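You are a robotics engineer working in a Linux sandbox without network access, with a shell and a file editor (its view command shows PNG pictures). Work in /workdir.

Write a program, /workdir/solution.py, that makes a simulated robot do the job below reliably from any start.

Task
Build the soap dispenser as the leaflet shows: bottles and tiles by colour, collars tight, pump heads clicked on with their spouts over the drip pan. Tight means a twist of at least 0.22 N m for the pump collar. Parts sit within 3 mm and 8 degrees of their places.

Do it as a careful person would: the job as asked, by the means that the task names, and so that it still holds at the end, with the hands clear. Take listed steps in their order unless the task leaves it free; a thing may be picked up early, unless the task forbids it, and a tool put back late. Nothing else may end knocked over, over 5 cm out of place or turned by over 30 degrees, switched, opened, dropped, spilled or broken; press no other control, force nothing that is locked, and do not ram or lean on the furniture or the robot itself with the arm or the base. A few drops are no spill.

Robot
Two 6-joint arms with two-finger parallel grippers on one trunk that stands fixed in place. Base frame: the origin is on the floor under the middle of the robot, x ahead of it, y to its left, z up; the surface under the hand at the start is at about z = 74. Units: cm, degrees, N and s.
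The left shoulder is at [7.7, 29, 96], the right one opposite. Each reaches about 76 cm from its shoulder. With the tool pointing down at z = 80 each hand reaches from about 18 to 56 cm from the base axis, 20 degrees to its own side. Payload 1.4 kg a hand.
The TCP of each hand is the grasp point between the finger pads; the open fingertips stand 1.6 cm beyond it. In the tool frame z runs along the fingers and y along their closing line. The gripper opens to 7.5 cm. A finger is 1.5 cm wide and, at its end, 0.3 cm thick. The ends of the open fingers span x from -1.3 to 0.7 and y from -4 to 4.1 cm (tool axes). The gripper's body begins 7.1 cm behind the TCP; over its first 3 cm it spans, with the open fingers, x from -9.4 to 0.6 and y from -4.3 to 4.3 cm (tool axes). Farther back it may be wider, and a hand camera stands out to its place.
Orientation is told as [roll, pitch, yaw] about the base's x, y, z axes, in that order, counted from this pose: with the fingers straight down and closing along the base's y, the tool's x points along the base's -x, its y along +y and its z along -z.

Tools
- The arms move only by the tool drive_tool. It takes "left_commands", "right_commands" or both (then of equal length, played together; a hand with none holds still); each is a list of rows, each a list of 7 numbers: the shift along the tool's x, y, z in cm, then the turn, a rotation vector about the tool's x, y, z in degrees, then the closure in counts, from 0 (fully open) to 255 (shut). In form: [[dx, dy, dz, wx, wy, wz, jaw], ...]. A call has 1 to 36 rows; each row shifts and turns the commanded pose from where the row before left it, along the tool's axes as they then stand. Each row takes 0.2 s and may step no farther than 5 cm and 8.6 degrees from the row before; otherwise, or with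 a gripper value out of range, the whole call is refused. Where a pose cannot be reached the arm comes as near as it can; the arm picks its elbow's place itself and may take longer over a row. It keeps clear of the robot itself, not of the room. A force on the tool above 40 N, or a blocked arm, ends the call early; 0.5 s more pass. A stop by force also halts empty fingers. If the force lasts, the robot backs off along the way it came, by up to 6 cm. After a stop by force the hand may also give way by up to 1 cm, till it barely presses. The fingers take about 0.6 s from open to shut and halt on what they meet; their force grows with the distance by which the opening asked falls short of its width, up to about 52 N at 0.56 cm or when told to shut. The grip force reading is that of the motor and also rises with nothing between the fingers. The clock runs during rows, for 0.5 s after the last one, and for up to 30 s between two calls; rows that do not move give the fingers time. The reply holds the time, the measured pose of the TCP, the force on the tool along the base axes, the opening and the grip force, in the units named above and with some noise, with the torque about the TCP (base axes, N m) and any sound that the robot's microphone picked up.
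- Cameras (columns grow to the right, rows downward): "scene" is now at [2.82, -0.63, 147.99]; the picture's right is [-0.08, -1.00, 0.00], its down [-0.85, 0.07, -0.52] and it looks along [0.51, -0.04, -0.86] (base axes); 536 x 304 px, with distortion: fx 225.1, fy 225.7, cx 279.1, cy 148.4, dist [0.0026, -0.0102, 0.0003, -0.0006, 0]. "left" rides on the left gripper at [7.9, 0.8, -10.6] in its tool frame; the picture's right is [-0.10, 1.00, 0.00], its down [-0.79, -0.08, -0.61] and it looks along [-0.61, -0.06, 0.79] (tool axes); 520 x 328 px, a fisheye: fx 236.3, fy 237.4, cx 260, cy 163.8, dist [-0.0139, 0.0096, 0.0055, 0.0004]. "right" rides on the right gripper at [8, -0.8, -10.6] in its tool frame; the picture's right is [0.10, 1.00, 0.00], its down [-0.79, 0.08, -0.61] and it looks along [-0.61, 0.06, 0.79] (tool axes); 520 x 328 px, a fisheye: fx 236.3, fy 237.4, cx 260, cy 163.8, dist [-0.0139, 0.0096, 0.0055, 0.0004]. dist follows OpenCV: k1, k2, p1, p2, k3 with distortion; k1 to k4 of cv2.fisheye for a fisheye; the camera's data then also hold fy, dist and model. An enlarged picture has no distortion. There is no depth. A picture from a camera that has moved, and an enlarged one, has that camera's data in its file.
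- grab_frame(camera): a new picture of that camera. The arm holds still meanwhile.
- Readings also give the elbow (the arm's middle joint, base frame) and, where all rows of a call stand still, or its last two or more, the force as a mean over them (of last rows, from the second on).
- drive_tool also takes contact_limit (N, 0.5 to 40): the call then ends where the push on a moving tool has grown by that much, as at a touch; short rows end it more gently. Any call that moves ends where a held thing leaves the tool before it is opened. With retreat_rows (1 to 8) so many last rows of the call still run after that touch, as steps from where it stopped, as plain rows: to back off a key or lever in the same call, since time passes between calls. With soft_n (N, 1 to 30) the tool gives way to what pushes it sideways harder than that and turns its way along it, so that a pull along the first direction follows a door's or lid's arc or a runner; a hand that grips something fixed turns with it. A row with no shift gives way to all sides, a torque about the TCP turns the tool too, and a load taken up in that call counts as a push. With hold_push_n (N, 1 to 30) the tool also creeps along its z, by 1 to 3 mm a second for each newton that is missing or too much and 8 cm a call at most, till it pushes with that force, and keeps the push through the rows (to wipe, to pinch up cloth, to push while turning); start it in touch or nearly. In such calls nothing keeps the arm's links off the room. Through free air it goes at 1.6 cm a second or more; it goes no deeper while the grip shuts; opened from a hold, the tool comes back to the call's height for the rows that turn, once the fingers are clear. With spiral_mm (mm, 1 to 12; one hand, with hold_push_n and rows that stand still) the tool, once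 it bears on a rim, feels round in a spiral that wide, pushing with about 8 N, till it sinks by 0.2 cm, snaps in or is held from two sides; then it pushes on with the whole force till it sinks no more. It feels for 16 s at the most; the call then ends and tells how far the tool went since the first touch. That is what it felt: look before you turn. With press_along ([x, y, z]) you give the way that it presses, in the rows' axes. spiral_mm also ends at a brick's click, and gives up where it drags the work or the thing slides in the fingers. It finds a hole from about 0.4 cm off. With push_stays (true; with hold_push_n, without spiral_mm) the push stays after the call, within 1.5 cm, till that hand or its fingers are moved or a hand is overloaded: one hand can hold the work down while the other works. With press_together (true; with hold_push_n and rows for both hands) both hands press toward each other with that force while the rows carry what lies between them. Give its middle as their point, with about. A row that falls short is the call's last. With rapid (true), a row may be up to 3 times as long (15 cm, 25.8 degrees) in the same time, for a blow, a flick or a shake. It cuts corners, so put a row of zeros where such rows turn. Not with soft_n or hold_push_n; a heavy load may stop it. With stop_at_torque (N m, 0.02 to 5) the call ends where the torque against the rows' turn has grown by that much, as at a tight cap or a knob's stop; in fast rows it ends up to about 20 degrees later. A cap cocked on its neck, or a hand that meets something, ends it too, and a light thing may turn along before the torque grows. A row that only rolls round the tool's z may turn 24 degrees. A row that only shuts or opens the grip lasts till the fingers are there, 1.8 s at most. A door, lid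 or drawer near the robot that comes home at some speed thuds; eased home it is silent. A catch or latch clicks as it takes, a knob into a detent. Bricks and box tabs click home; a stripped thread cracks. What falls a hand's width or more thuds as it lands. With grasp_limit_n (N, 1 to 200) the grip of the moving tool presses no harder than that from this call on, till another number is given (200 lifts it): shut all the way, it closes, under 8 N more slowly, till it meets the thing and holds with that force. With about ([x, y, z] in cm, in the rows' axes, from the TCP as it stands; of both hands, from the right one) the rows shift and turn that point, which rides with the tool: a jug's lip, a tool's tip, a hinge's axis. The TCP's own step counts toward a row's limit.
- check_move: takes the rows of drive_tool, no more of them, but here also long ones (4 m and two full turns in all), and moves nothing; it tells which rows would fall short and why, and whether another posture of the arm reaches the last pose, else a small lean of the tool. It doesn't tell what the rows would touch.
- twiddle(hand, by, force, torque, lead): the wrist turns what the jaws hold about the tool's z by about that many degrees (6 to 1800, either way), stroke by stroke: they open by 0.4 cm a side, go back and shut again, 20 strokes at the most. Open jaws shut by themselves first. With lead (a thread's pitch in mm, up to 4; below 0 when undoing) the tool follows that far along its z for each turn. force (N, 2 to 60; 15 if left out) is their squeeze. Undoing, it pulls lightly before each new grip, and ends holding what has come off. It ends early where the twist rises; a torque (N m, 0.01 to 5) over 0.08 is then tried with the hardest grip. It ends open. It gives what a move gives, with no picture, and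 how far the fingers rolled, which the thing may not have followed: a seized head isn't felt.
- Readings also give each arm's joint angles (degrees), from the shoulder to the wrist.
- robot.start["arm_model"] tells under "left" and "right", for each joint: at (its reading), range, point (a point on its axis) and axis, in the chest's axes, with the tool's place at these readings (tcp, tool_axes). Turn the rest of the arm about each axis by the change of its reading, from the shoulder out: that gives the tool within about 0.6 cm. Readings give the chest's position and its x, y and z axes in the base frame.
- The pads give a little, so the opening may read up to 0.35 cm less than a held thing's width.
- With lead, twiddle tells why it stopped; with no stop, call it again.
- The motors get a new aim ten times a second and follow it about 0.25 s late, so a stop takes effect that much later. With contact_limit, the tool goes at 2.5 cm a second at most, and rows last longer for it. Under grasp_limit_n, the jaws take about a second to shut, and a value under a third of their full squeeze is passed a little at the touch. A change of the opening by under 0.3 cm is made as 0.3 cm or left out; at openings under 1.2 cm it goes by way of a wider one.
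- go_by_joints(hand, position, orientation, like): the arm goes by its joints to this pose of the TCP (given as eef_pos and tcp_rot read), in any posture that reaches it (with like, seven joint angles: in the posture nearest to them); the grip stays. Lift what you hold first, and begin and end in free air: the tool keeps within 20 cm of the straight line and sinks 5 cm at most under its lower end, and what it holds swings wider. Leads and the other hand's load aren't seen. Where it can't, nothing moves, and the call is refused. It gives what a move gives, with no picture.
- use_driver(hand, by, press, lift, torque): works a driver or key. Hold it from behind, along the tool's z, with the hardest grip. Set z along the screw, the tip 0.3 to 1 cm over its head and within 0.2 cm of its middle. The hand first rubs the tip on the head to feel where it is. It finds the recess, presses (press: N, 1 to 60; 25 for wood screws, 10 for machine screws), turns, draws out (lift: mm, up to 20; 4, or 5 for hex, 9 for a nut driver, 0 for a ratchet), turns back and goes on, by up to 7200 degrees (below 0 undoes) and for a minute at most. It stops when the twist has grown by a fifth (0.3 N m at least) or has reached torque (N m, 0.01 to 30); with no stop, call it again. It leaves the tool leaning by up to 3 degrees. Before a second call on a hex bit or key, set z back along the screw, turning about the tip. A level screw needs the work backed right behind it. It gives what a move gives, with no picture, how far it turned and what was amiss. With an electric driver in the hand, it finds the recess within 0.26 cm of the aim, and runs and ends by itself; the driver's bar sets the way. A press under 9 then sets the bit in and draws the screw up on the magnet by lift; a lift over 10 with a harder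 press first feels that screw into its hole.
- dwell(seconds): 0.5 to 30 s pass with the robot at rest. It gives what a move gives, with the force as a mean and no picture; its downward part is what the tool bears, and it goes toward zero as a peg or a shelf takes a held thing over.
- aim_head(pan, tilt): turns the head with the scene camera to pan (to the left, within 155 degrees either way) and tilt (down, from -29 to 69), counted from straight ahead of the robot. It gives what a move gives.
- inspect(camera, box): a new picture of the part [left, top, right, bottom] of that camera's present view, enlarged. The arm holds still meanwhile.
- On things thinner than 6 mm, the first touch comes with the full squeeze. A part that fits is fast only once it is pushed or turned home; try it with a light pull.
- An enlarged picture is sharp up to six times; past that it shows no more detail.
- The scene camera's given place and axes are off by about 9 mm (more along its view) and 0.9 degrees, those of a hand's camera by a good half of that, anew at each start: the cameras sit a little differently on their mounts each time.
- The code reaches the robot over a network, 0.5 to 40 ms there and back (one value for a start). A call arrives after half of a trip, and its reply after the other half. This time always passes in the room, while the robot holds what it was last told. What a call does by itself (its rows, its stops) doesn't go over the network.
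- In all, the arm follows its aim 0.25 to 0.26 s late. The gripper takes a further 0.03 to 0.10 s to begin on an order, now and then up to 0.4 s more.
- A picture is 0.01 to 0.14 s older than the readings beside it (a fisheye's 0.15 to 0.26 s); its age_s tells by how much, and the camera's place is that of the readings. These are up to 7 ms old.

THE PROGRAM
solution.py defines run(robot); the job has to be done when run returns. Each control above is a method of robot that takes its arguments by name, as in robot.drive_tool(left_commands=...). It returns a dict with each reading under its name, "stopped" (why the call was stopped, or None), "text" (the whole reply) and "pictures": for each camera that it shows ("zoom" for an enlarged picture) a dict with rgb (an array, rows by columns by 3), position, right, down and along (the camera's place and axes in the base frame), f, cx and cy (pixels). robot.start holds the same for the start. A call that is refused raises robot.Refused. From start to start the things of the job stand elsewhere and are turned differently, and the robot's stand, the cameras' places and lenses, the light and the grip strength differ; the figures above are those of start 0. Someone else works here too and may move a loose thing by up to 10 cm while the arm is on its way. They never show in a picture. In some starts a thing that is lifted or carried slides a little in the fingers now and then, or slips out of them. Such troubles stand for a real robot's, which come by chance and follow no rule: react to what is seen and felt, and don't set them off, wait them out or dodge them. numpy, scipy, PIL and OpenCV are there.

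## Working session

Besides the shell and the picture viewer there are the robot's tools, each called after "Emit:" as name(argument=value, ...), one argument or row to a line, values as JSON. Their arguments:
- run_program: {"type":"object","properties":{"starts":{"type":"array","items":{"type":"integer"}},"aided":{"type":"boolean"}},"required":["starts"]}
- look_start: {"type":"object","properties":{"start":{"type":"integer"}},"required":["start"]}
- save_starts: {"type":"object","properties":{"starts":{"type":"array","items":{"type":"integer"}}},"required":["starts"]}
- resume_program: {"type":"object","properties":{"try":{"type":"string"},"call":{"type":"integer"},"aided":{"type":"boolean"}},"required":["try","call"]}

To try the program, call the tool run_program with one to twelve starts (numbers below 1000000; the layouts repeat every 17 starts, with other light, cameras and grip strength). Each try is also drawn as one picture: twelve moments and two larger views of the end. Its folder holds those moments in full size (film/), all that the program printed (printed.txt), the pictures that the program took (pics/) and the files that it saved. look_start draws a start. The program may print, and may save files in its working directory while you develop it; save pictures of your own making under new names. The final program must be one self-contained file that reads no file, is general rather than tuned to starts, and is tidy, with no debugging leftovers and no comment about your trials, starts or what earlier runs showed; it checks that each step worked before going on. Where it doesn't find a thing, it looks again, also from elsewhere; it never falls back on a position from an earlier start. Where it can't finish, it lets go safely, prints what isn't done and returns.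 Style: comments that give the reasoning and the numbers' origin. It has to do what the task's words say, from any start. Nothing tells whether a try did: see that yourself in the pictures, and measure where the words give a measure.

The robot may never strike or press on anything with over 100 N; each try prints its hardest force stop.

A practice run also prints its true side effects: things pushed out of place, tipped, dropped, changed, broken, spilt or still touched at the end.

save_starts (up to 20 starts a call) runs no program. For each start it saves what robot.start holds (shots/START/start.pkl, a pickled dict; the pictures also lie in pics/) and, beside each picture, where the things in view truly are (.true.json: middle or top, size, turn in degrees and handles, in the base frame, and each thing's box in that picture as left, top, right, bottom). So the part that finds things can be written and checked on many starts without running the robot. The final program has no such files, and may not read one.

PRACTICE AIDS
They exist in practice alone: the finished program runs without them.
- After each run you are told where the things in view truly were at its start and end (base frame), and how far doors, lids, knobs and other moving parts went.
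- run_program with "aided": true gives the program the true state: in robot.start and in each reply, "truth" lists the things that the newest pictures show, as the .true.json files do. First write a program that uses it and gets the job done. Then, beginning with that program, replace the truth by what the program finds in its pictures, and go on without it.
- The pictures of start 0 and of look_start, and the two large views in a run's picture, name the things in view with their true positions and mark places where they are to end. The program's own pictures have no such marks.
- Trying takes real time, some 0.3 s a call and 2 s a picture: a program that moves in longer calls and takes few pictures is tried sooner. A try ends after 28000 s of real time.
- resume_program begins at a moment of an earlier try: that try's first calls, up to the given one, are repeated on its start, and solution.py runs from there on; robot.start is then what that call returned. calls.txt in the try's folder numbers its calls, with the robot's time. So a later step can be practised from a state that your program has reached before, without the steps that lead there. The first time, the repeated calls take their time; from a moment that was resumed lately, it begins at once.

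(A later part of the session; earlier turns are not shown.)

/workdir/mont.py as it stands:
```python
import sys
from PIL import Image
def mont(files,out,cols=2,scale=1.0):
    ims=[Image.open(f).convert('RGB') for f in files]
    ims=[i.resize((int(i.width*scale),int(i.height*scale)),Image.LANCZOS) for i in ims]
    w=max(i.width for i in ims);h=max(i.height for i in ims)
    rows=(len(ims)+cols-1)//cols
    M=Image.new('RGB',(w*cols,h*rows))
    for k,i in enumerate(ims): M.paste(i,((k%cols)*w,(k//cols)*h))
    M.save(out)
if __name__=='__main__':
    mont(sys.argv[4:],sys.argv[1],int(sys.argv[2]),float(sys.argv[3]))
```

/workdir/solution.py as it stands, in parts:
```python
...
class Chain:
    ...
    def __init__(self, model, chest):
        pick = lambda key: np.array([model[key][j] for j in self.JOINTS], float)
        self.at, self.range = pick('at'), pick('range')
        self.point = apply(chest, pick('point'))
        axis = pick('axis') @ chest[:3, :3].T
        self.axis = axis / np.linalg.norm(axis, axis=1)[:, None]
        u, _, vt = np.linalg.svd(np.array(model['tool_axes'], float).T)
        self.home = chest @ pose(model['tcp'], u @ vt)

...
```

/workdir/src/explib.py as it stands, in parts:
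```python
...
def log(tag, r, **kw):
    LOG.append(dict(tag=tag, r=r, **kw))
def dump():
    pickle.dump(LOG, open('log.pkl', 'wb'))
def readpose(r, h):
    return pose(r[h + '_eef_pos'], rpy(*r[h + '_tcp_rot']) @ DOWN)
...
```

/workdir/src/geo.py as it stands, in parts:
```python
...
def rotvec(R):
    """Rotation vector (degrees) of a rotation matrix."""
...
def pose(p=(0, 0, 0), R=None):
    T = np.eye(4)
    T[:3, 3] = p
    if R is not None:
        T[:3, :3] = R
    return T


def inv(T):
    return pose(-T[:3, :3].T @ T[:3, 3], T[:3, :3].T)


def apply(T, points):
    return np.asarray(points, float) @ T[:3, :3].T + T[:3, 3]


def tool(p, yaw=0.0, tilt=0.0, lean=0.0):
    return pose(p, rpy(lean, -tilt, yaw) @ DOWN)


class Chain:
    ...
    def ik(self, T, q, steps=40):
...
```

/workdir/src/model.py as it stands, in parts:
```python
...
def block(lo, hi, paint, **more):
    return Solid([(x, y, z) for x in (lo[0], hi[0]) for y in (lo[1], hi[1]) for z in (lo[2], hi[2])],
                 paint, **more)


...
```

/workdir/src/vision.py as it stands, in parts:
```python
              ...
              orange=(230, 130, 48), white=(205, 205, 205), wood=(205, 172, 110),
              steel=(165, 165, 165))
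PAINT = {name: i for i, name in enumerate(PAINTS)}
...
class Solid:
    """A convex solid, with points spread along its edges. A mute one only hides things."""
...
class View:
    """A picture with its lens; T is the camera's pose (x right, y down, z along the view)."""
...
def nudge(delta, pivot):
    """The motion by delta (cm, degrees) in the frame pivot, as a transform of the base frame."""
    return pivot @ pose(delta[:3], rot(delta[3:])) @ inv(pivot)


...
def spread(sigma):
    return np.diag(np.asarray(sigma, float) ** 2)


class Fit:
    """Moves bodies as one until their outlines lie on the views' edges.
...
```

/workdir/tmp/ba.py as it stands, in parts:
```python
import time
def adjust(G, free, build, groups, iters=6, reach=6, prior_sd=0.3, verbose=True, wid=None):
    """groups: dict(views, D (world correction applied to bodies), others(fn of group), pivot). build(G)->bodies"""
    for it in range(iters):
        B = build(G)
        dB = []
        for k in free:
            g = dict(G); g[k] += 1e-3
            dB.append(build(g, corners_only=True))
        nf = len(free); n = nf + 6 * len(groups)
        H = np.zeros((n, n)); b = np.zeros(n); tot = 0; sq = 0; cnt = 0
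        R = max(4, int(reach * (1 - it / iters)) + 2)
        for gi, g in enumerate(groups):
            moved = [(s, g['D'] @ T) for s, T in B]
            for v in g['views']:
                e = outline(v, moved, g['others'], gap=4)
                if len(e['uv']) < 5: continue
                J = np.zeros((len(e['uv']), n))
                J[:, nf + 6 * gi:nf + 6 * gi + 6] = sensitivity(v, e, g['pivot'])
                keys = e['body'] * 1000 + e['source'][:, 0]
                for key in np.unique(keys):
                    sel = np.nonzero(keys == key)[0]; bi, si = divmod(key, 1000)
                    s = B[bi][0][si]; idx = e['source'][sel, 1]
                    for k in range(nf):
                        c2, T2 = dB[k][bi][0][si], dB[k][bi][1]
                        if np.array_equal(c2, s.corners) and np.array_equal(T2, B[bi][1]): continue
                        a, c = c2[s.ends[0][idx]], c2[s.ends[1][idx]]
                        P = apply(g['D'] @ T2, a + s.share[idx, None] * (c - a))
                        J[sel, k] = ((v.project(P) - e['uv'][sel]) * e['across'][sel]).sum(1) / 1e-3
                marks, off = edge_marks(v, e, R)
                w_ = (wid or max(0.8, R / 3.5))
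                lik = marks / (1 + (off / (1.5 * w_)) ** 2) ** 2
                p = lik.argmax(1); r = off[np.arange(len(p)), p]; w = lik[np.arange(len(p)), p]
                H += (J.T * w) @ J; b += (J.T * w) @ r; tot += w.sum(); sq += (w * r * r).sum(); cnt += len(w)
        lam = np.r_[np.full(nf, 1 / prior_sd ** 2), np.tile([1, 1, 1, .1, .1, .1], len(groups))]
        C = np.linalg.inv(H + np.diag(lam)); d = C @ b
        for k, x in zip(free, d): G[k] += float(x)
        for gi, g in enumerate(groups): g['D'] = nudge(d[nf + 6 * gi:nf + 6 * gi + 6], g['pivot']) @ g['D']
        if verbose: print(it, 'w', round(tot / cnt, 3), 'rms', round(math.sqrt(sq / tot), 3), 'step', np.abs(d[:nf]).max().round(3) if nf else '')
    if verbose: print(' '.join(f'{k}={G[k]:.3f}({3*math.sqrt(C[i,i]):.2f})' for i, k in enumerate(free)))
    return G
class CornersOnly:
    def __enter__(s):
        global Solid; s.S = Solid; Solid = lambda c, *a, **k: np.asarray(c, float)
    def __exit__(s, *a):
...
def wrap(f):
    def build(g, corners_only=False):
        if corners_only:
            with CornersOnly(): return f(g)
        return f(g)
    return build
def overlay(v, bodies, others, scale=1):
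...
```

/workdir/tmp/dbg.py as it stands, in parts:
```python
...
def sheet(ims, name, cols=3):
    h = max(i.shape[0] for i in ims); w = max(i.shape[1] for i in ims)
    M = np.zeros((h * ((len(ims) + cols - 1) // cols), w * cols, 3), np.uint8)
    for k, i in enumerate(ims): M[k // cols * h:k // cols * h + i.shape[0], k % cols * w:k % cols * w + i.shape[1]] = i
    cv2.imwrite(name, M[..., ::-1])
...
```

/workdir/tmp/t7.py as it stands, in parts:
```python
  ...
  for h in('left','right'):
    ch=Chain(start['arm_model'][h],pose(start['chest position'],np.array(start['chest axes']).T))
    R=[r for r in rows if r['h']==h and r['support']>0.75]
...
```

View /workdir/tmp/a.png

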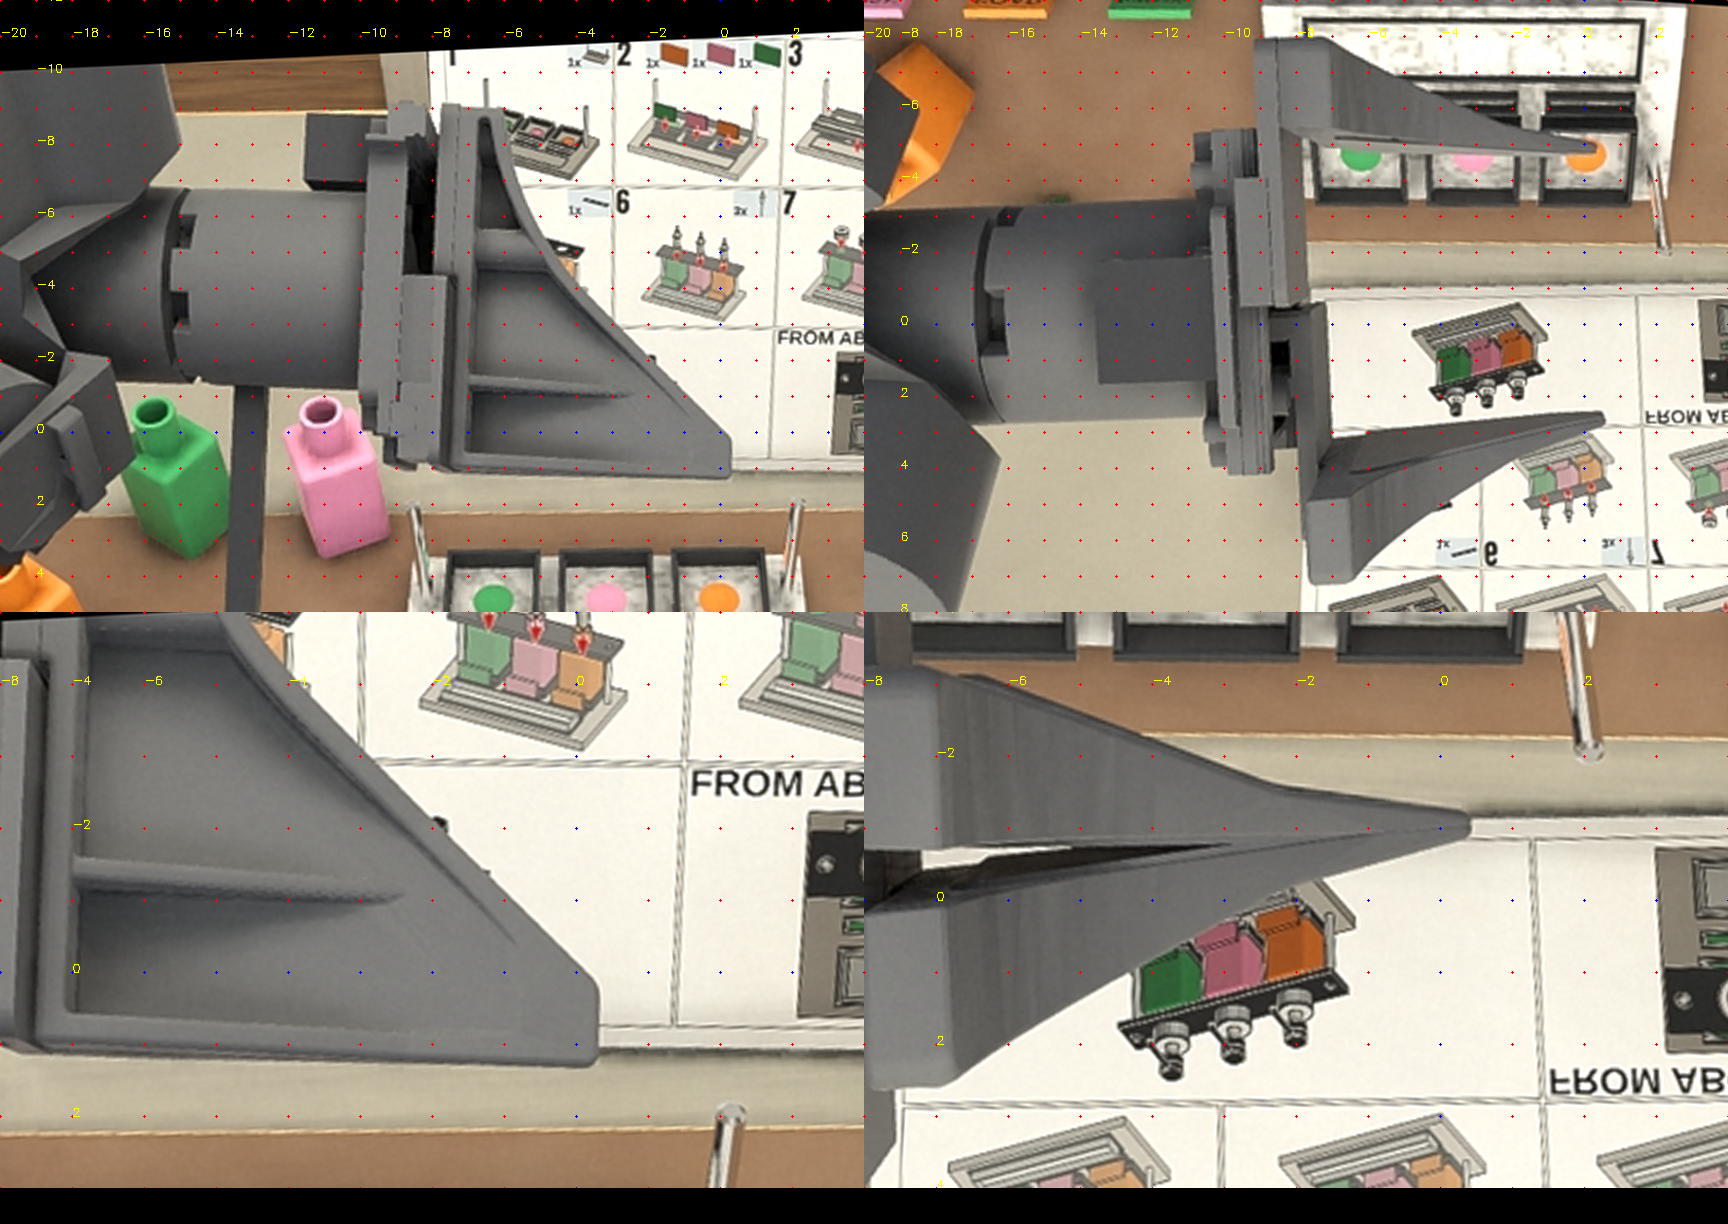

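```bash
cd /workdir && sed -i "s/steel=(165, 165, 165))/steel=(165, 165, 165), grey=(85, 85, 88))/" src/vision.py && python3 - <<'EOF'
s=open('/workdir/tmp/ba.py').read()
s=s.replace("""            moved = [(s, g['D'] @ T) for s, T in B]
            for v in g['views']:
""","""            for v in g['views']:
                sh = getattr(v, 'shifts', [np.eye(4)] * len(B))
                moved = [(s, g['D'] @ S @ T) for (s, T), S in zip(B, sh)]
""").replace("P = apply(g['D'] @ T2,","P = apply(g['D'] @ sh[bi] @ T2,")
s=s.replace("d = C @ b\n","""d = C @ b
        if G0 is not None:
            b2 = b.copy(); b2[:nf] += [(G0[k] - G[k]) / prior_sd ** 2 * 4 for k in free]
            lam[:nf] *= 4
            for gi, g in enumerate(groups):
                X = inv(g['pivot']) @ g['D'] @ g['pivot']; l = 4 / np.array([.3, .3, .3, .3, .3, .3]) ** 2
                lam[nf + 6 * gi:nf + 6 * gi + 6] = l; b2[nf + 6 * gi:nf + 6 * gi + 6] -= l * np.r_[X[:3, 3], rotvec(X[:3, :3])]
            C = np.linalg.inv(H + np.diag(lam)); d = C @ b2
""").replace("wid=None):","wid=None, G0=None):")
open('/workdir/tmp/ba.py','w').write(s)
EOF
cat > tmp/t11.py <<'EOF'
exec(open('tmp/load.py').read())
G=dict(zt=1.6,xf=0.65,xf3=0.65,xb=-0.5,sl=0.97,t0=0.25,z1=-1.2,t1=0.75,z2=-3.3,t2=1.8,z3=-5.7,t3=3.0,i0=0.0,i1=0.17,i2=0.3,i3=0.45,xb3=-8.0,xf1=0.65,xf2=0.65)
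def fing(g):
    lv=[(g['zt'],g['xf'],g['xb'],g['i0'],g['t0']),(g['z1'],g['xf1'],g['xb']-g['sl']*(g['zt']-g['z1']),g['i1'],g['t1']),
        (g['z2'],g['xf2'],g['xb']-g['sl']*(g['zt']-g['z2']),g['i2'],g['t2']),(g['z3'],g['xf3'],g['xb3'],g['i3'],g['t3'])]
    return [([Solid([(x,s*y,z) for z,xf,xb,yi,yo in lv[k:k+2] for x in(xf,xb) for y in(yi,yo)],'grey',spacing=0.1) for k in range(3)],np.eye(4)) for s in(1,-1)]
BODY=[block((-9.4,-7,-8.7),(0.8,7,-5.7),'grey',mute=True)]
groups=[]
def mk(p,T,w):
    v=View(p); v.T=inv(T)@v.T; v.shifts=[pose((0,w/2,0)),pose((0,-w/2,0))]; return v
for st in (5,6,9):
  for h in('left','right'):
    vs=[]
    for l in pickle.load(open(f'runs/005_start{st}/log.pkl','rb')):
        if l['tag']=='jaw': last=l['r']
        if l['tag']=='fing' and l['cam']==h: vs.append(mk(l['r']['pictures']['zoom'],readpose(last,h),last[h+'_width']))
    groups.append(dict(views=vs,n=f'{st}{h}'))
for st in range(17):
    s=pickle.load(open(f'shots/{st}/start.pkl','rb'))
    for h in('left','right'): groups.append(dict(views=[mk(s['pictures'][h],readpose(s,h),s[h+'_width'])],n=f's{st}{h}'))
B=fing(G)
for g in groups:
    v=g['views'][min(2,len(g['views'])-1)]; g['pivot']=pose(v.T[:3,3]); g['others']=[(BODY,np.eye(4))]
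    f=Fit([v],[(s,S) for (s,_),S in zip(B,v.shifts)],g['others'],g['pivot'],spread([.3,.3,.3,.4,.4,.4])); g['D']=f.motion; g['sup']=f.support
print(np.array([g['sup'] for g in groups]))
groups=[g for g in groups if g['sup']>0.4]
G0=dict(G)
adjust(G,list(G),wrap(fing),groups,iters=8,reach=8,G0=G0)
D=np.array([np.r_[(X:=inv(g['pivot'])@g['D']@g['pivot'])[:3,3],rotvec(X[:3,:3])] for g in groups])
print(D[:6]); print(len(D),D.mean(0),D.std(0))
B=fing(G); pickle.dump(G,open('tmp/Gf.pkl','wb'))
sheet([overlay(v,[(s,g['D']@S) for (s,_),S in zip(B,v.shifts)],g['others']) for g in groups[:2] for v in g['views'][0::2]]+[overlay(g['views'][0],[(s,g['D']@S) for (s,_),S in zip(B,g['views'][0].shifts)],g['others']) for g in groups[6:8]],'tmp/a.png',4)
EOF
time python3 tmp/t11.py
```

```text
[0.72 0.7  0.69 0.62 0.54 0.64 0.86 0.94 0.93 0.97 0.88 0.89 0.87 0.99 0.94 0.91 0.89 0.9  0.88 0.84 0.93 0.89 0.89 0.91 0.9  0.85 0.94 0.92 0.91 0.86 0.92 0.89 0.91 0.94 0.91 0.92 0.89 0.89 1.
 0.92]
0 w 0.433 rms 1.601 step 0.278
1 w 0.466 rms 1.342 step 0.116
2 w 0.482 rms 1.133 step 0.065
3 w 0.487 rms 0.97 step 0.049
4 w 0.484 rms 0.837 step 0.054
5 w 0.469 rms 0.721 step 0.042
6 w 0.447 rms 0.611 step 0.044
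7 w 0.456 rms 0.597 step 0.043
zt=1.384(0.07) xf=0.675(0.07) xf3=0.104(0.09) xb=-0.582(0.08) sl=0.861(0.02) t0=0.247(0.01) z1=-1.163(0.08) t1=0.747(0.01) z2=-3.234(0.18) t2=1.616(0.09) z3=-5.263(0.09) t3=3.081(0.04) i0=-0.004(0.01) i1=0.060(0.00) i2=0.196(0.02) i3=0.277(0.01) xb3=-8.000(0.45) xf1=0.602(0.07) xf2=0.630(0.08)
[[-0.02 -0.29  0.26 -0.02  0.36  0.15]
 [ 0.12 -0.53 -0.23  0.34  0.02  0.15]
 [ 0.25 -0.08 -0.23 -0.23  0.05 -0.88]
 [ 0.    0.41  0.05  0.06 -0.61  0.14]
 [-0.73  0.07  0.61 -0.53 -0.37 -0.16]
 [ 0.98 -0.28  0.07  0.55 -0.54  0.53]]
40 [-0.02  0.02  0.01  0.01  0.   -0.01] [0.4  0.27 0.44 0.18 0.16 0.2 ]
real	0m5.693s
user	0m5.322s
sys	0m0.275s
```

View /workdir/tmp/a.png

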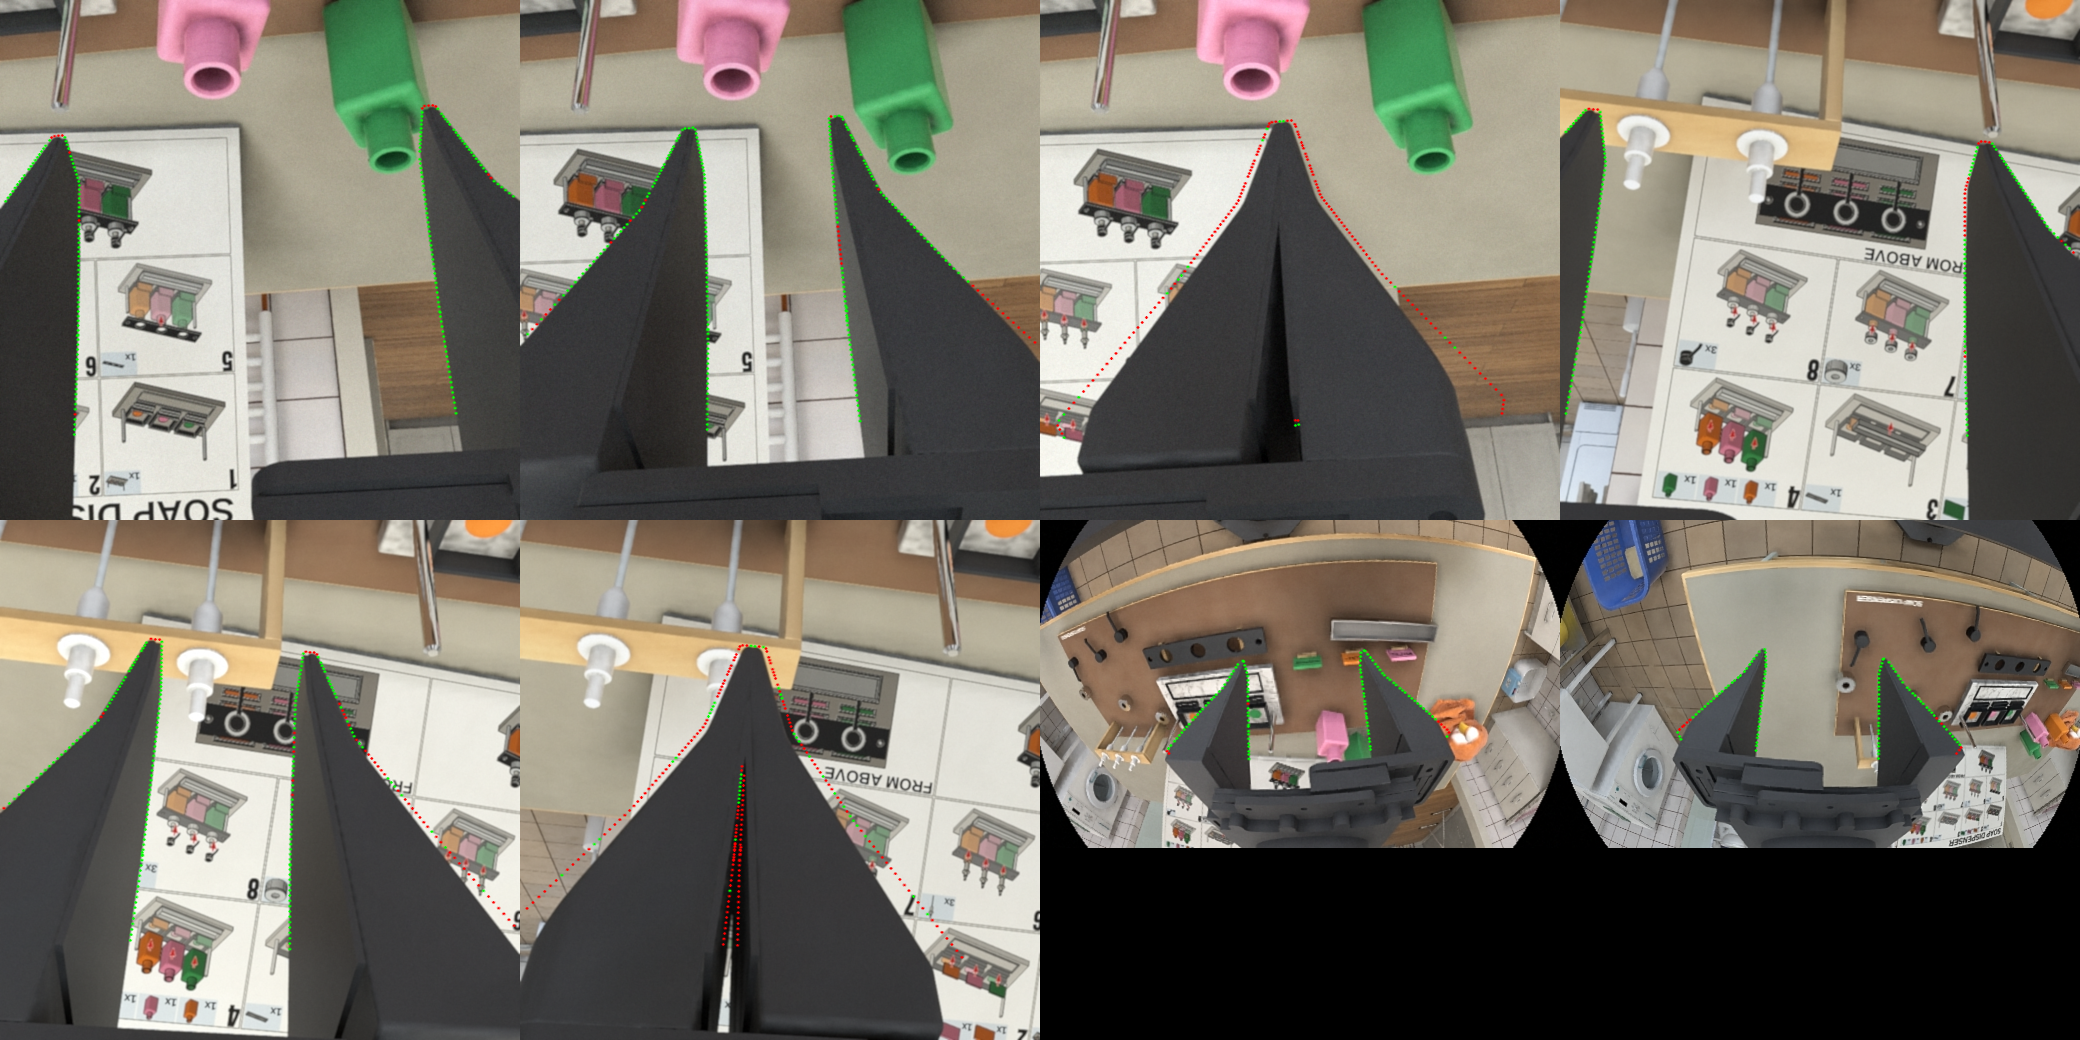

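```bash
cd /workdir && sed -i "s/, grey=(85, 85, 88))/)/" src/vision.py && sed -i "s/'grey'/'dark'/g; s/groups.append(dict(views=vs,/groups.append(dict(views=vs[:4],/; s/for v in g\['views'\]\[0::2\]\]/for v in g['views'][1:]]/; s/iters=8,reach=8/iters=14,reach=12/; s/spread(\[.3,.3,.3,.4,.4,.4\])/spread([.4,.4,.4,.4,.4,.4])/" tmp/t11.py && python3 tmp/t11.py | tail -10
```

```text
12 w 0.562 rms 0.491 step 0.033
13 w 0.565 rms 0.487 step 0.013
zt=1.423(0.07) xf=0.635(0.07) xf3=0.525(0.09) xb=-0.602(0.08) sl=0.845(0.02) t0=0.278(0.01) z1=-1.236(0.08) t1=0.766(0.01) z2=-3.349(0.38) t2=1.638(0.17) z3=-5.662(0.09) t3=2.693(0.04) i0=-0.004(0.00) i1=0.059(0.00) i2=0.205(0.03) i3=0.450(0.45) xb3=-8.000(0.45) xf1=0.617(0.07) xf2=0.631(0.08)
[[ 0.04 -0.24  0.31  0.17 -0.03  0.21]
 [ 0.08 -0.7  -0.31 -0.25  0.2  -0.24]
 [ 0.23  0.08 -0.28  0.29  0.14 -0.54]
 [-0.12  0.34 -0.17 -0.17  0.    0.03]
 [-0.85  0.18  0.42 -0.09  0.26  0.06]
 [ 0.91 -0.36 -0.18  0.36 -0.18  0.19]]
40 [-0.01  0.02 -0.01  0.01  0.   -0.02] [0.4  0.28 0.44 0.15 0.09 0.14]
```

View /workdir/tmp/a.png

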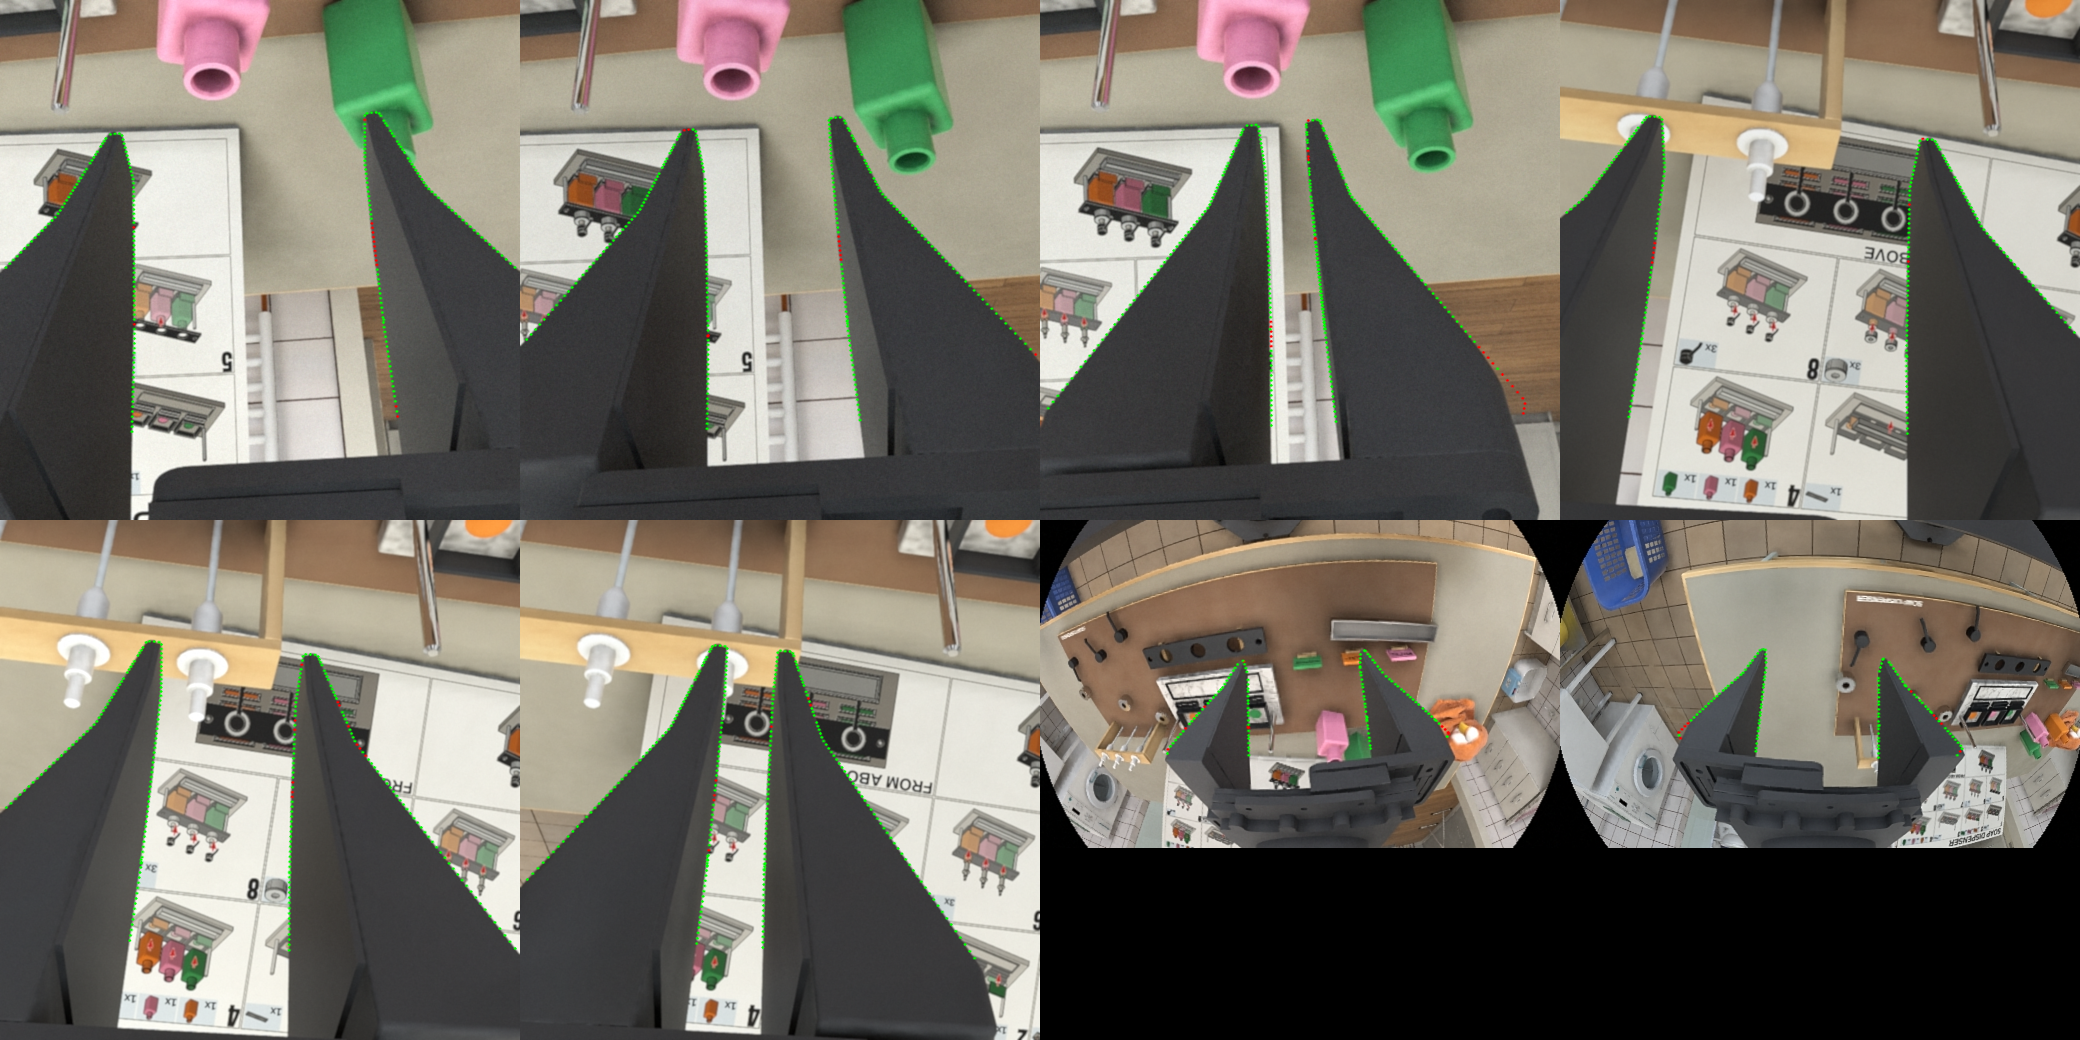

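```bash
cd /workdir
cat > tmp/t12.py <<'EOF'
exec(open('tmp/load.py').read())
s=pickle.load(open('shots/16/start.pkl','rb')); chest=pose(s['chest position'],np.array(s['chest axes']).T)
C={h:Chain(s['arm_model'][h],chest) for h in('left','right')}
print(C['right'].range.T, C['right'].point, C['right'].at)
def ok(h,T):
    ch=C[h]; q0=ch.at.copy(); q0[0]=math.degrees(math.atan2(T[1,3]-ch.point[0,1],T[0,3]-ch.point[0,0])); q0[5]=0; q0[1]=40; q0[2]=70; q0[3]=40
    q,m=ch.ik(T,q0,25)
    return m<0.02 and min((q-ch.range[:,0]).min(),(ch.range[:,1]-q).min())>4 and q[2]>25
def span(h,p,zs,tilt):
    Y=[y for y in range(-150,151,10) if all(ok(h,tool((*p,z),y,tilt)) for z in zs)]
    if not Y: return '-'
    seg=[];a=Y[0]
    for u,v in zip(Y,Y[1:]+[999]):
        if v-u>10: seg.append(f'{a}..{u}'); a=v
    return ','.join(seg)
for name,zs in (('collar',(87,)),('insert',(89,100)),('tile',(79,))):
  print(name)
  for p in [(57.5,11.6),(57.5,5),(57.5,-1.6),(57.5,-11.6),(52.5,6.6),(52.5,0),(52.5,-16.6),(47.5,11.6),(42.5,-3.4),(42.5,-16.6)]:
    if name=='tile': p=(p[0]-3.8,p[1])
    for h in C:
        if name=='insert' and h=='left' or name=='tile' and h=='right': continue
        print(' ',p,h[0],' | '.join(f'{t}:'+span(h,p,zs,t) for t in (0,15,25,35,45,55)))
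EOF
time python3 tmp/t12.py
```

```text
[[-148.  -88.    2.  -88.    2. -118.]
 [ 173.  118.  175.   88.  178.  118.]] [[  6.   -29.99  91.92]
 [  7.81 -30.83  96.01]
 [ 10.27 -31.98 122.27]
 [ 33.11 -42.64 121.1 ]
 [ 36.7  -44.31 113.71]
 [ 33.11 -42.67 110.17]] [-25.02   5.9  100.51  73.49  90.45 -24.8 ]
collar
  (57.5, 11.6) l 0:- | 15:- | 25:-70..30 | 35:-80..40 | 45:-90..50 | 55:-90..50
  (57.5, 11.6) r 0:- | 15:- | 25:- | 35:- | 45:- | 55:10..70
  (57.5, 5) l 0:- | 15:- | 25:-30..-20 | 35:-70..20 | 45:-80..30 | 55:-90..40
  (57.5, 5) r 0:- | 15:- | 25:- | 35:- | 45:0..70 | 55:-10..80
  (57.5, -1.6) l 0:- | 15:- | 25:- | 35:-60..-10 | 45:-80..10 | 55:-90..20
  (57.5, -1.6) r 0:- | 15:- | 25:- | 35:-10..70 | 45:-20..80 | 55:-30..90
  (57.5, -11.6) l 0:- | 15:- | 25:- | 35:- | 45:- | 55:-70..-10
  (57.5, -11.6) r 0:- | 15:- | 25:-30..70 | 35:-40..80 | 45:-50..90 | 55:-50..90
  (52.5, 6.6) l 0:-140..-140,90..90 | 15:-80..30 | 25:-100..50 | 35:-100..50 | 45:-100..50 | 55:-100..50
  (52.5, 6.6) r 0:- | 15:- | 25:- | 35:0..70 | 45:-10..90 | 55:-20..100
  (52.5, 0) l 0:- | 15:- | 25:-70..10 | 35:-90..30 | 45:-100..30 | 55:-100..30
  (52.5, 0) r 0:- | 15:- | 25:-10..70 | 35:-30..90 | 45:-30..100 | 55:-30..100
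  (52.5, -16.6) l 0:- | 15:- | 25:- | 35:- | 45:-50..-40 | 55:-80..-10
  (52.5, -16.6) r 0:-100..-50,80..130 | 15:-90..120 | 25:-80..110 | 35:-70..100 | 45:-70..100 | 55:-60..100
  (47.5, 11.6) l 0:-140..90 | 15:-130..80 | 25:-130..80 | 35:-120..70 | 45:-110..60 | 55:-110..60
  (47.5, 11.6) r 0:- | 15:- | 25:- | 35:10..80 | 45:-10..100 | 55:-10..100
  (42.5, -3.4) l 0:-130..-120,40..70 | 15:-130..50 | 25:-130..40 | 35:-130..40 | 45:-120..40 | 55:-120..40
  (42.5, -3.4) r 0:-80..150 | 15:-70..140 | 25:-70..140 | 35:-60..130 | 45:-50..120 | 55:-50..120
  (42.5, -16.6) l 0:- | 15:- | 25:- | 35:-90..-20 | 45:-100..0 | 55:-110..10
  (42.5, -16.6) r 0:-90..140 | 15:-90..130 | 25:-80..120 | 35:-80..120 | 45:-70..110 | 55:-60..100
insert
  (57.5, 11.6) r 0:- | 15:- | 25:- | 35:- | 45:- | 55:-
  (57.5, 5) r 0:- | 15:- | 25:- | 35:- | 45:- | 55:0..70
  (57.5, -1.6) r 0:- | 15:- | 25:- | 35:- | 45:0..60 | 55:-20..70
  (57.5, -11.6) r 0:- | 15:- | 25:- | 35:-10..50 | 45:-30..70 | 55:-40..80
  (52.5, 6.6) r 0:- | 15:- | 25:- | 35:- | 45:10..60 | 55:-10..80
  (52.5, 0) r 0:- | 15:- | 25:- | 35:10..50 | 45:-10..80 | 55:-20..90
  (52.5, -16.6) r 0:- | 15:- | 25:-30..60 | 35:-40..80 | 45:-50..80 | 55:-50..80
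  (47.5, 11.6) r 0:- | 15:- | 25:- | 35:- | 45:20..70 | 55:0..90
  (42.5, -3.4) r 0:- | 15:10..60 | 25:-20..100 | 35:-30..100 | 45:-30..110 | 55:-30..110
  (42.5, -16.6) r 0:- | 15:-50..90 | 25:-60..100 | 35:-60..100 | 45:-50..90 | 55:-50..90
tile
  (53.7, 11.6) l 0:-130..-90,50..90 | 15:-130..90 | 25:-120..80 | 35:-110..70 | 45:-110..60 | 55:-100..60
  (53.7, 5) l 0:-140..-140,80..90 | 15:-80..30 | 25:-100..50 | 35:-100..50 | 45:-100..50 | 55:-100..50
  (53.7, -1.6) l 0:- | 15:- | 25:-70..10 | 35:-90..20 | 45:-100..30 | 55:-100..30
  (53.7, -11.6) l 0:- | 15:- | 25:- | 35:- | 45:-80..0 | 55:-90..10
  (48.7, 6.6) l 0:-140..-50,-10..90 | 15:-140..80 | 25:-130..70 | 35:-130..70 | 45:-120..60 | 55:-110..60
  (48.7, 0) l 0:-140..-120,50..80 | 15:-140..70 | 25:-120..50 | 35:-120..50 | 45:-120..50 | 55:-110..40
  (48.7, -16.6) l 0:- | 15:- | 25:- | 35:-50..-40 | 45:-90..-10 | 55:-100..0
  (43.7, 11.6) l 0:-140..90 | 15:-130..80 | 25:-130..80 | 35:-120..70 | 45:-120..70 | 55:-110..60
  (38.7, -3.4) l 0:-130..70 | 15:-130..60 | 25:-130..60 | 35:-130..50 | 45:-130..50 | 55:-130..40
  (38.7, -16.6) l 0:- | 15:- | 25:-100..-10 | 35:-110..0 | 45:-120..10 | 55:-120..10
real	0m23.448s
user	0m23.255s
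sys	0m0.055s
```

```bash
cd /workdir && cp src/geo.py tmp/geo_old.py && cat > src/geo.py <<'EOF'
import math

import cv2
import numpy as np
from scipy.spatial import ConvexHull


# ----------------------------------------------------------------------------
# Poses (4 x 4 matrices; cm and degrees) and the arm's joints
# ----------------------------------------------------------------------------

DOWN = np.diag([-1.0, 1.0, -1.0])  # the tool's axes at roll, pitch and yaw 0


def rot(vector):
    """Rotation matrix of a rotation vector."""
    return cv2.Rodrigues(np.radians(np.asarray(vector, float)).reshape(3, 1))[0]


def rotvec(R):
    """Rotation vector of a rotation matrix (or of a stack of them)."""
    w = np.stack([R[..., 2, 1] - R[..., 1, 2], R[..., 0, 2] - R[..., 2, 0], R[..., 1, 0] - R[..., 0, 1]], -1)
    sine = np.linalg.norm(w, axis=-1) + 1e-12
    return w * (np.degrees(np.arctan2(sine, np.trace(R, axis1=-2, axis2=-1) - 1)) / sine)[..., None]


def rpy(roll, pitch, yaw):
    return rot([0, 0, yaw]) @ rot([0, pitch, 0]) @ rot([roll, 0, 0])


def pose(p=(0, 0, 0), R=None):
    T = np.eye(4)
    T[:3, 3] = p
    if R is not None:
        T[:3, :3] = R
    return T


def twist(delta):
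    """The pose of a shift and a rotation vector, given as six numbers."""
    return pose(delta[:3], rot(delta[3:]))


def untwist(T):
    return np.concatenate([T[..., :3, 3], rotvec(T[..., :3, :3])], -1)


def spin(yaw):
    return pose(R=rot([0, 0, yaw]))


def up(height):
    return pose((0, 0, height))


inv = np.linalg.inv


def apply(T, points):
    return np.asarray(points, float) @ T[:3, :3].T + T[:3, 3]


def tool(p, yaw=0.0, tilt=0.0):
    """A tool pose with a level closing line; tilt swings the fingers from down toward ahead."""
    return pose(p, rpy(0, -tilt, yaw) @ DOWN)


def between(A, B, share):
    """The pose that share of the way from A to B."""
    return pose(A[:3, 3] + share * (B[:3, 3] - A[:3, 3]),
                A[:3, :3] @ rot(share * rotvec(A[:3, :3].T @ B[:3, :3])))


def apart(A, B):
    """Distance and angle between two poses."""
    return np.linalg.norm(A[:3, 3] - B[:3, 3]), np.linalg.norm(rotvec(A[:3, :3].T @ B[:3, :3]))


def yaw_of(T):
    return math.degrees(math.atan2(T[1, 0] - T[0, 1], T[0, 0] + T[1, 1]))


def lean_of(T):
    return math.degrees(math.acos(min(1.0, T[2, 2])))


class Chain:
    """The six joints of an arm. Every method takes one posture or a stack of them."""
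    JOINTS = [0, 1, 3, 4, 5, 6]  # the third of the seven readings is a joint that this arm lacks

    def __init__(self, model, chest):
        at, self.range, point, axis = (np.array(model[key], float)[self.JOINTS]
                                       for key in ('at', 'range', 'point', 'axis'))
        self.at, self.point = at, apply(chest, point)
        self.axis = axis @ chest[:3, :3].T / np.linalg.norm(axis, axis=1)[:, None]
        self.skew = np.array([np.cross(np.eye(3), a) for a in self.axis])
        u, _, vt = np.linalg.svd(np.array(model['tool_axes'], float).T)
        self.home = chest @ pose(model['tcp'], u @ vt)

    def frames(self, q):
        """The tool's pose, a point on each joint's axis, and those axes."""
        angles = np.radians(q - self.at)[..., None, None]
        turns = np.eye(3) + np.sin(angles) * self.skew + (1 - np.cos(angles)) * (self.skew @ self.skew)
        links = np.zeros((*turns.shape[:-2], 4, 4))
        links[..., :3, :3], links[..., 3, 3] = turns, 1
        links[..., :3, 3] = self.point - (turns @ self.point[..., None])[..., 0]
        for j in range(1, 6):
            links[..., j, :, :] = links[..., j - 1, :, :] @ links[..., j, :, :]
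        points, axes = ((links[..., :3, :3] @ v[..., None])[..., 0] for v in (self.point, self.axis))
        return links[..., 5, :, :] @ self.home, points + links[..., :3, 3], axes

    def fk(self, q):
        return self.frames(q)[0]

    def jacobian(self, q):
        """The tool's pose, and its shift and turn (base axes) per degree of each joint."""
        T, points, axes = self.frames(q)
        shifts = np.radians(np.cross(axes, T[..., None, :3, 3] - points))
        return T, np.concatenate([shifts, axes], -1).swapaxes(-1, -2)

    def ik(self, T, q=None, steps=25):
        """The posture that reaches T (from q, or from a middling one), and by how much it misses."""
        if q is None:
            q = np.broadcast_to([0, 40, 70, 40, 90, 0.0], (*T.shape[:-2], 6)).copy()
            q[..., 0] = np.degrees(np.arctan2(T[..., 1, 3] - self.point[0, 1], T[..., 0, 3] - self.point[0, 0]))
            yaw = np.degrees(np.arctan2(-T[..., 0, 1], T[..., 1, 1]))
            q[..., 5] = np.clip((q[..., 0] - yaw + 180) % 360 - 180, -110, 110)
        weight = np.array([1, 1, 1, 0.3, 0.3, 0.3])  # a degree counts as 3 mm
        for _ in range(steps):
            F, J = self.jacobian(q)
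            e = weight * np.concatenate([T[..., :3, 3] - F[..., :3, 3],
                                         rotvec(T[..., :3, :3] @ F[..., :3, :3].swapaxes(-1, -2))], -1)
            miss = np.linalg.norm(e, axis=-1)
            if miss.max() < 1e-3:
                break
            Jt = J.swapaxes(-1, -2) * weight
            dq = np.linalg.solve(Jt @ Jt.swapaxes(-1, -2) + 2e-4 * np.eye(6), Jt @ e[..., None])[..., 0]
            dq *= np.minimum(1, 20 / (np.abs(dq).max(-1, keepdims=True) + 1e-9))
            q = np.clip(q + dq, *self.range.T)
        return q, miss
EOF
sed -i 's/return pivot @ pose(delta\[:3\], rot(delta\[3:\])) @ inv(pivot)/return pivot @ twist(delta) @ inv(pivot)/' src/vision.py
cat > tmp/t13.py <<'EOF'
exec(open('tmp/load.py').read())
s=pickle.load(open('shots/16/start.pkl','rb')); chest=pose(s['chest position'],np.array(s['chest axes']).T)
print({k:v for k,v in s['arm_model']['left'].items()})
ch=Chain(s['arm_model']['left'],chest)
q=np.array(s['left_joint angles'])[ch.JOINTS]; print(ch.fk(q), s['left_eef_pos'])
rng=np.random.default_rng(0); Q=rng.uniform([-60,0,30,-40,40,-110],[60,70,130,85,140,110],(2000,6)); T=ch.fk(Q); T=T[T[:,2,2]<-0.5]
t=time.time(); q,m=ch.ik(T); print(len(T),time.time()-t,(m<0.01).mean())
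t=time.time(); q,m=ch.ik(T[0]); print(time.time()-t,m)
print([k for k in s if k not in('pictures','arm_model','text')]); print({k:v for k,v in s['pictures']['left'].items() if k!='rgb'})
EOF
python3 tmp/t13.py; ls runs/007_start6/film; python3 mont.py tmp/a.png 2 1.6 runs/007_start6/film/$(ls runs/007_start6/film | head -1) runs/007_start6/film/$(ls runs/007_start6/film | tail -1)
```

```text
{'at': [-42.06, 3.72, 0.0, 102.76, 73.19, 90.47, -41.89], 'range': [[-148.0, 173.0], [-88.0, 118.0], [0.0, 0.0], [2.0, 175.0], [-88.0, 88.0], [2.0, 178.0], [-118.0, 118.0]], 'point': [[6.0, 30.0, -4.09], [7.49, 31.34, 0.0], [7.49, 31.34, 0.0], [8.76, 32.49, 26.34], [27.46, 49.37, 25.15], [30.43, 52.04, 17.77], [27.49, 49.43, 14.22]], 'axis': [[0.0, 0.0, -1.0], [-0.67, 0.7424, 0.0], [0.0, 0.0, 0.0], [-0.67, 0.7424, 0.0], [-0.67, 0.7424, 0.0], [0.7424, 0.6699, 0.0057], [0.0013, -0.0099, 1.0]], 'slides': [False, False, False, False, False, False, False], 'tcp': [23.07, 49.55, 1.12], 'tool_axes': [[-1.0, -0.0031, 0.0012], [-0.003, 0.9999, 0.0099], [-0.0013, 0.0099, -1.0]]}
[[-1.   -0.   -0.   23.03]
 [-0.    1.    0.01 49.56]
 [ 0.    0.01 -1.   97.13]
 [ 0.    0.    0.    1.  ]] [23.08, 49.55, 97.12]
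1111 0.06636977195739746 0.7686768676867687
0.0025768280029296875 40.89619495982843
['stopped', 'time_s', 'left_eef_pos', 'left_tcp_rot', 'left_contact_force', 'left_moment', 'left_width', 'left_grasp_force', 'left_joint angles', 'left_elbow', 'right_eef_pos', 'right_tcp_rot', 'right_contact_force', 'right_moment', 'right_width', 'right_grasp_force', 'right_joint angles', 'right_elbow', 'chest position', 'chest axes', 'head pan, tilt']
{'position': array([ 14.99,  50.21, 107.89]), 'right': array([0.09, 1.  , 0.01]), 'down': array([ 0.79, -0.08,  0.61]), 'along': array([ 0.61, -0.05, -0.79]), 'f': 236.3, 'cx': 260.0, 'cy': 163.8, 'fy': 237.4, 'dist': array([-0.01,  0.01,  0.01,  0.  ]), 'model': 'fisheye', 'age_s': 0.204}
00_0s.png
01_6s.png
02_10s.png
03_16s.png
04_18s.png
05_21s.png
06_23s.png
07_29s.png
08_29s.png
09_35s.png
10_37s.png
11_37s.png
```

View /workdir/runs/007_start6/film.png

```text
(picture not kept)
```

```bash
cd /workdir && python3 - <<'EOF'
s=open('src/geo.py').read()
s=s.replace("q[..., 0] = np.degrees(np.arctan2(T[..., 1, 3] - self.point[0, 1], T[..., 0, 3] - self.point[0, 0]))","q[..., 0] = -np.degrees(np.arctan2(T[..., 1, 3] - self.point[0, 1], T[..., 0, 3] - self.point[0, 0]))")
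s=s.replace("(q[..., 0] - yaw + 180)","(q[..., 0] + yaw + 180)")
open('src/geo.py','w').write(s)
EOF
python3 tmp/t13.py | sed -n 6,7p; python3 tmp/t7.py 2>&1 | grep -E "left|right|play\[|grav\[|grav res"
```

```text
1111 0.02384638786315918 1.0
0.0007810592651367188 4.072751274056194e-05
5 left raw [-0.14 -0.15  0.35 -0.36 -2.19 -0.01] [0.22 0.21 0.21 0.35 0.35 0.62]
    grav res [0.13 0.16 0.12 0.39 0.22 0.29] 
        play[-0.21 -0.13 -0.2  -0.15 -0.15 -0.31]
        grav[ 0.   -1.55  1.76 -1.09 -4.85  0.02]
5 right raw [-0.28  0.71 -0.24 -0.78 -1.77  2.  ] [0.2  0.11 0.14 0.42 0.58 0.34]
    grav res [0.08 0.09 0.1  0.18 0.22 0.15] 
        play[-0.12 -0.11 -0.1  -0.14 -0.11 -0.2 ]
        grav[ 0.   -0.88  1.64 -1.15 -2.37 -0.  ]
6 left raw [ 0.09  0.59 -0.8  -0.2   3.28  1.13] [0.27 0.31 0.18 0.55 0.43 0.68]
    grav res [0.11 0.14 0.11 0.23 0.27 0.34] 
        play[-0.27 -0.1  -0.14 -0.26 -0.33 -0.5 ]
        grav[ 0.    0.38  0.59 -0.98 -2.73 -0.01]
6 right raw [ 0.38 -0.96 -1.01 -3.16  1.55  6.37] [0.48 0.47 0.37 1.64 1.39 0.9 ]
    grav res [0.19 0.25 0.23 0.38 0.41 0.56] 
        play[-0.37 -0.26 -0.19 -0.07 -0.44 -0.75]
        grav[ 0.    0.3  -1.99 -1.46 -0.9  -0.04]
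9 left raw [-0.54  0.02  0.14  1.9  -3.02 -2.94] [0.31 0.36 0.12 0.63 0.65 0.82]
    grav res [0.12 0.08 0.08 0.37 0.26 0.21] 
        play[-0.15 -0.08 -0.07 -0.07 -0.16 -0.24]
        grav[ 0.   -0.84  0.1  -0.55 -3.51  0.03]
9 right raw [ 0.74 -0.28 -0.74 -0.45  2.31 -3.9 ] [0.5  0.36 0.11 0.62 0.67 0.46]
    grav res [0.11 0.13 0.1  0.26 0.23 0.2 ] 
        play[-0.11 -0.02 -0.02 -0.02 -0.15 -0.29]
        grav[ 0.   -0.08  0.63 -1.31 -1.57 -0.01]
```

```bash
cd /workdir && python3 mont.py tmp/a.png 4 0.95 $(for i in 0 1 2 3 7 8 9 10 11 12 13 14 16; do echo shots/$i/pics/*scene.png; done); ls shots/0/pics
```

```text
000_left.json
000_left.png
000_left.true.json
000_right.json
000_right.png
000_right.true.json
000_scene.json
000_scene.png
000_scene.true.json
```

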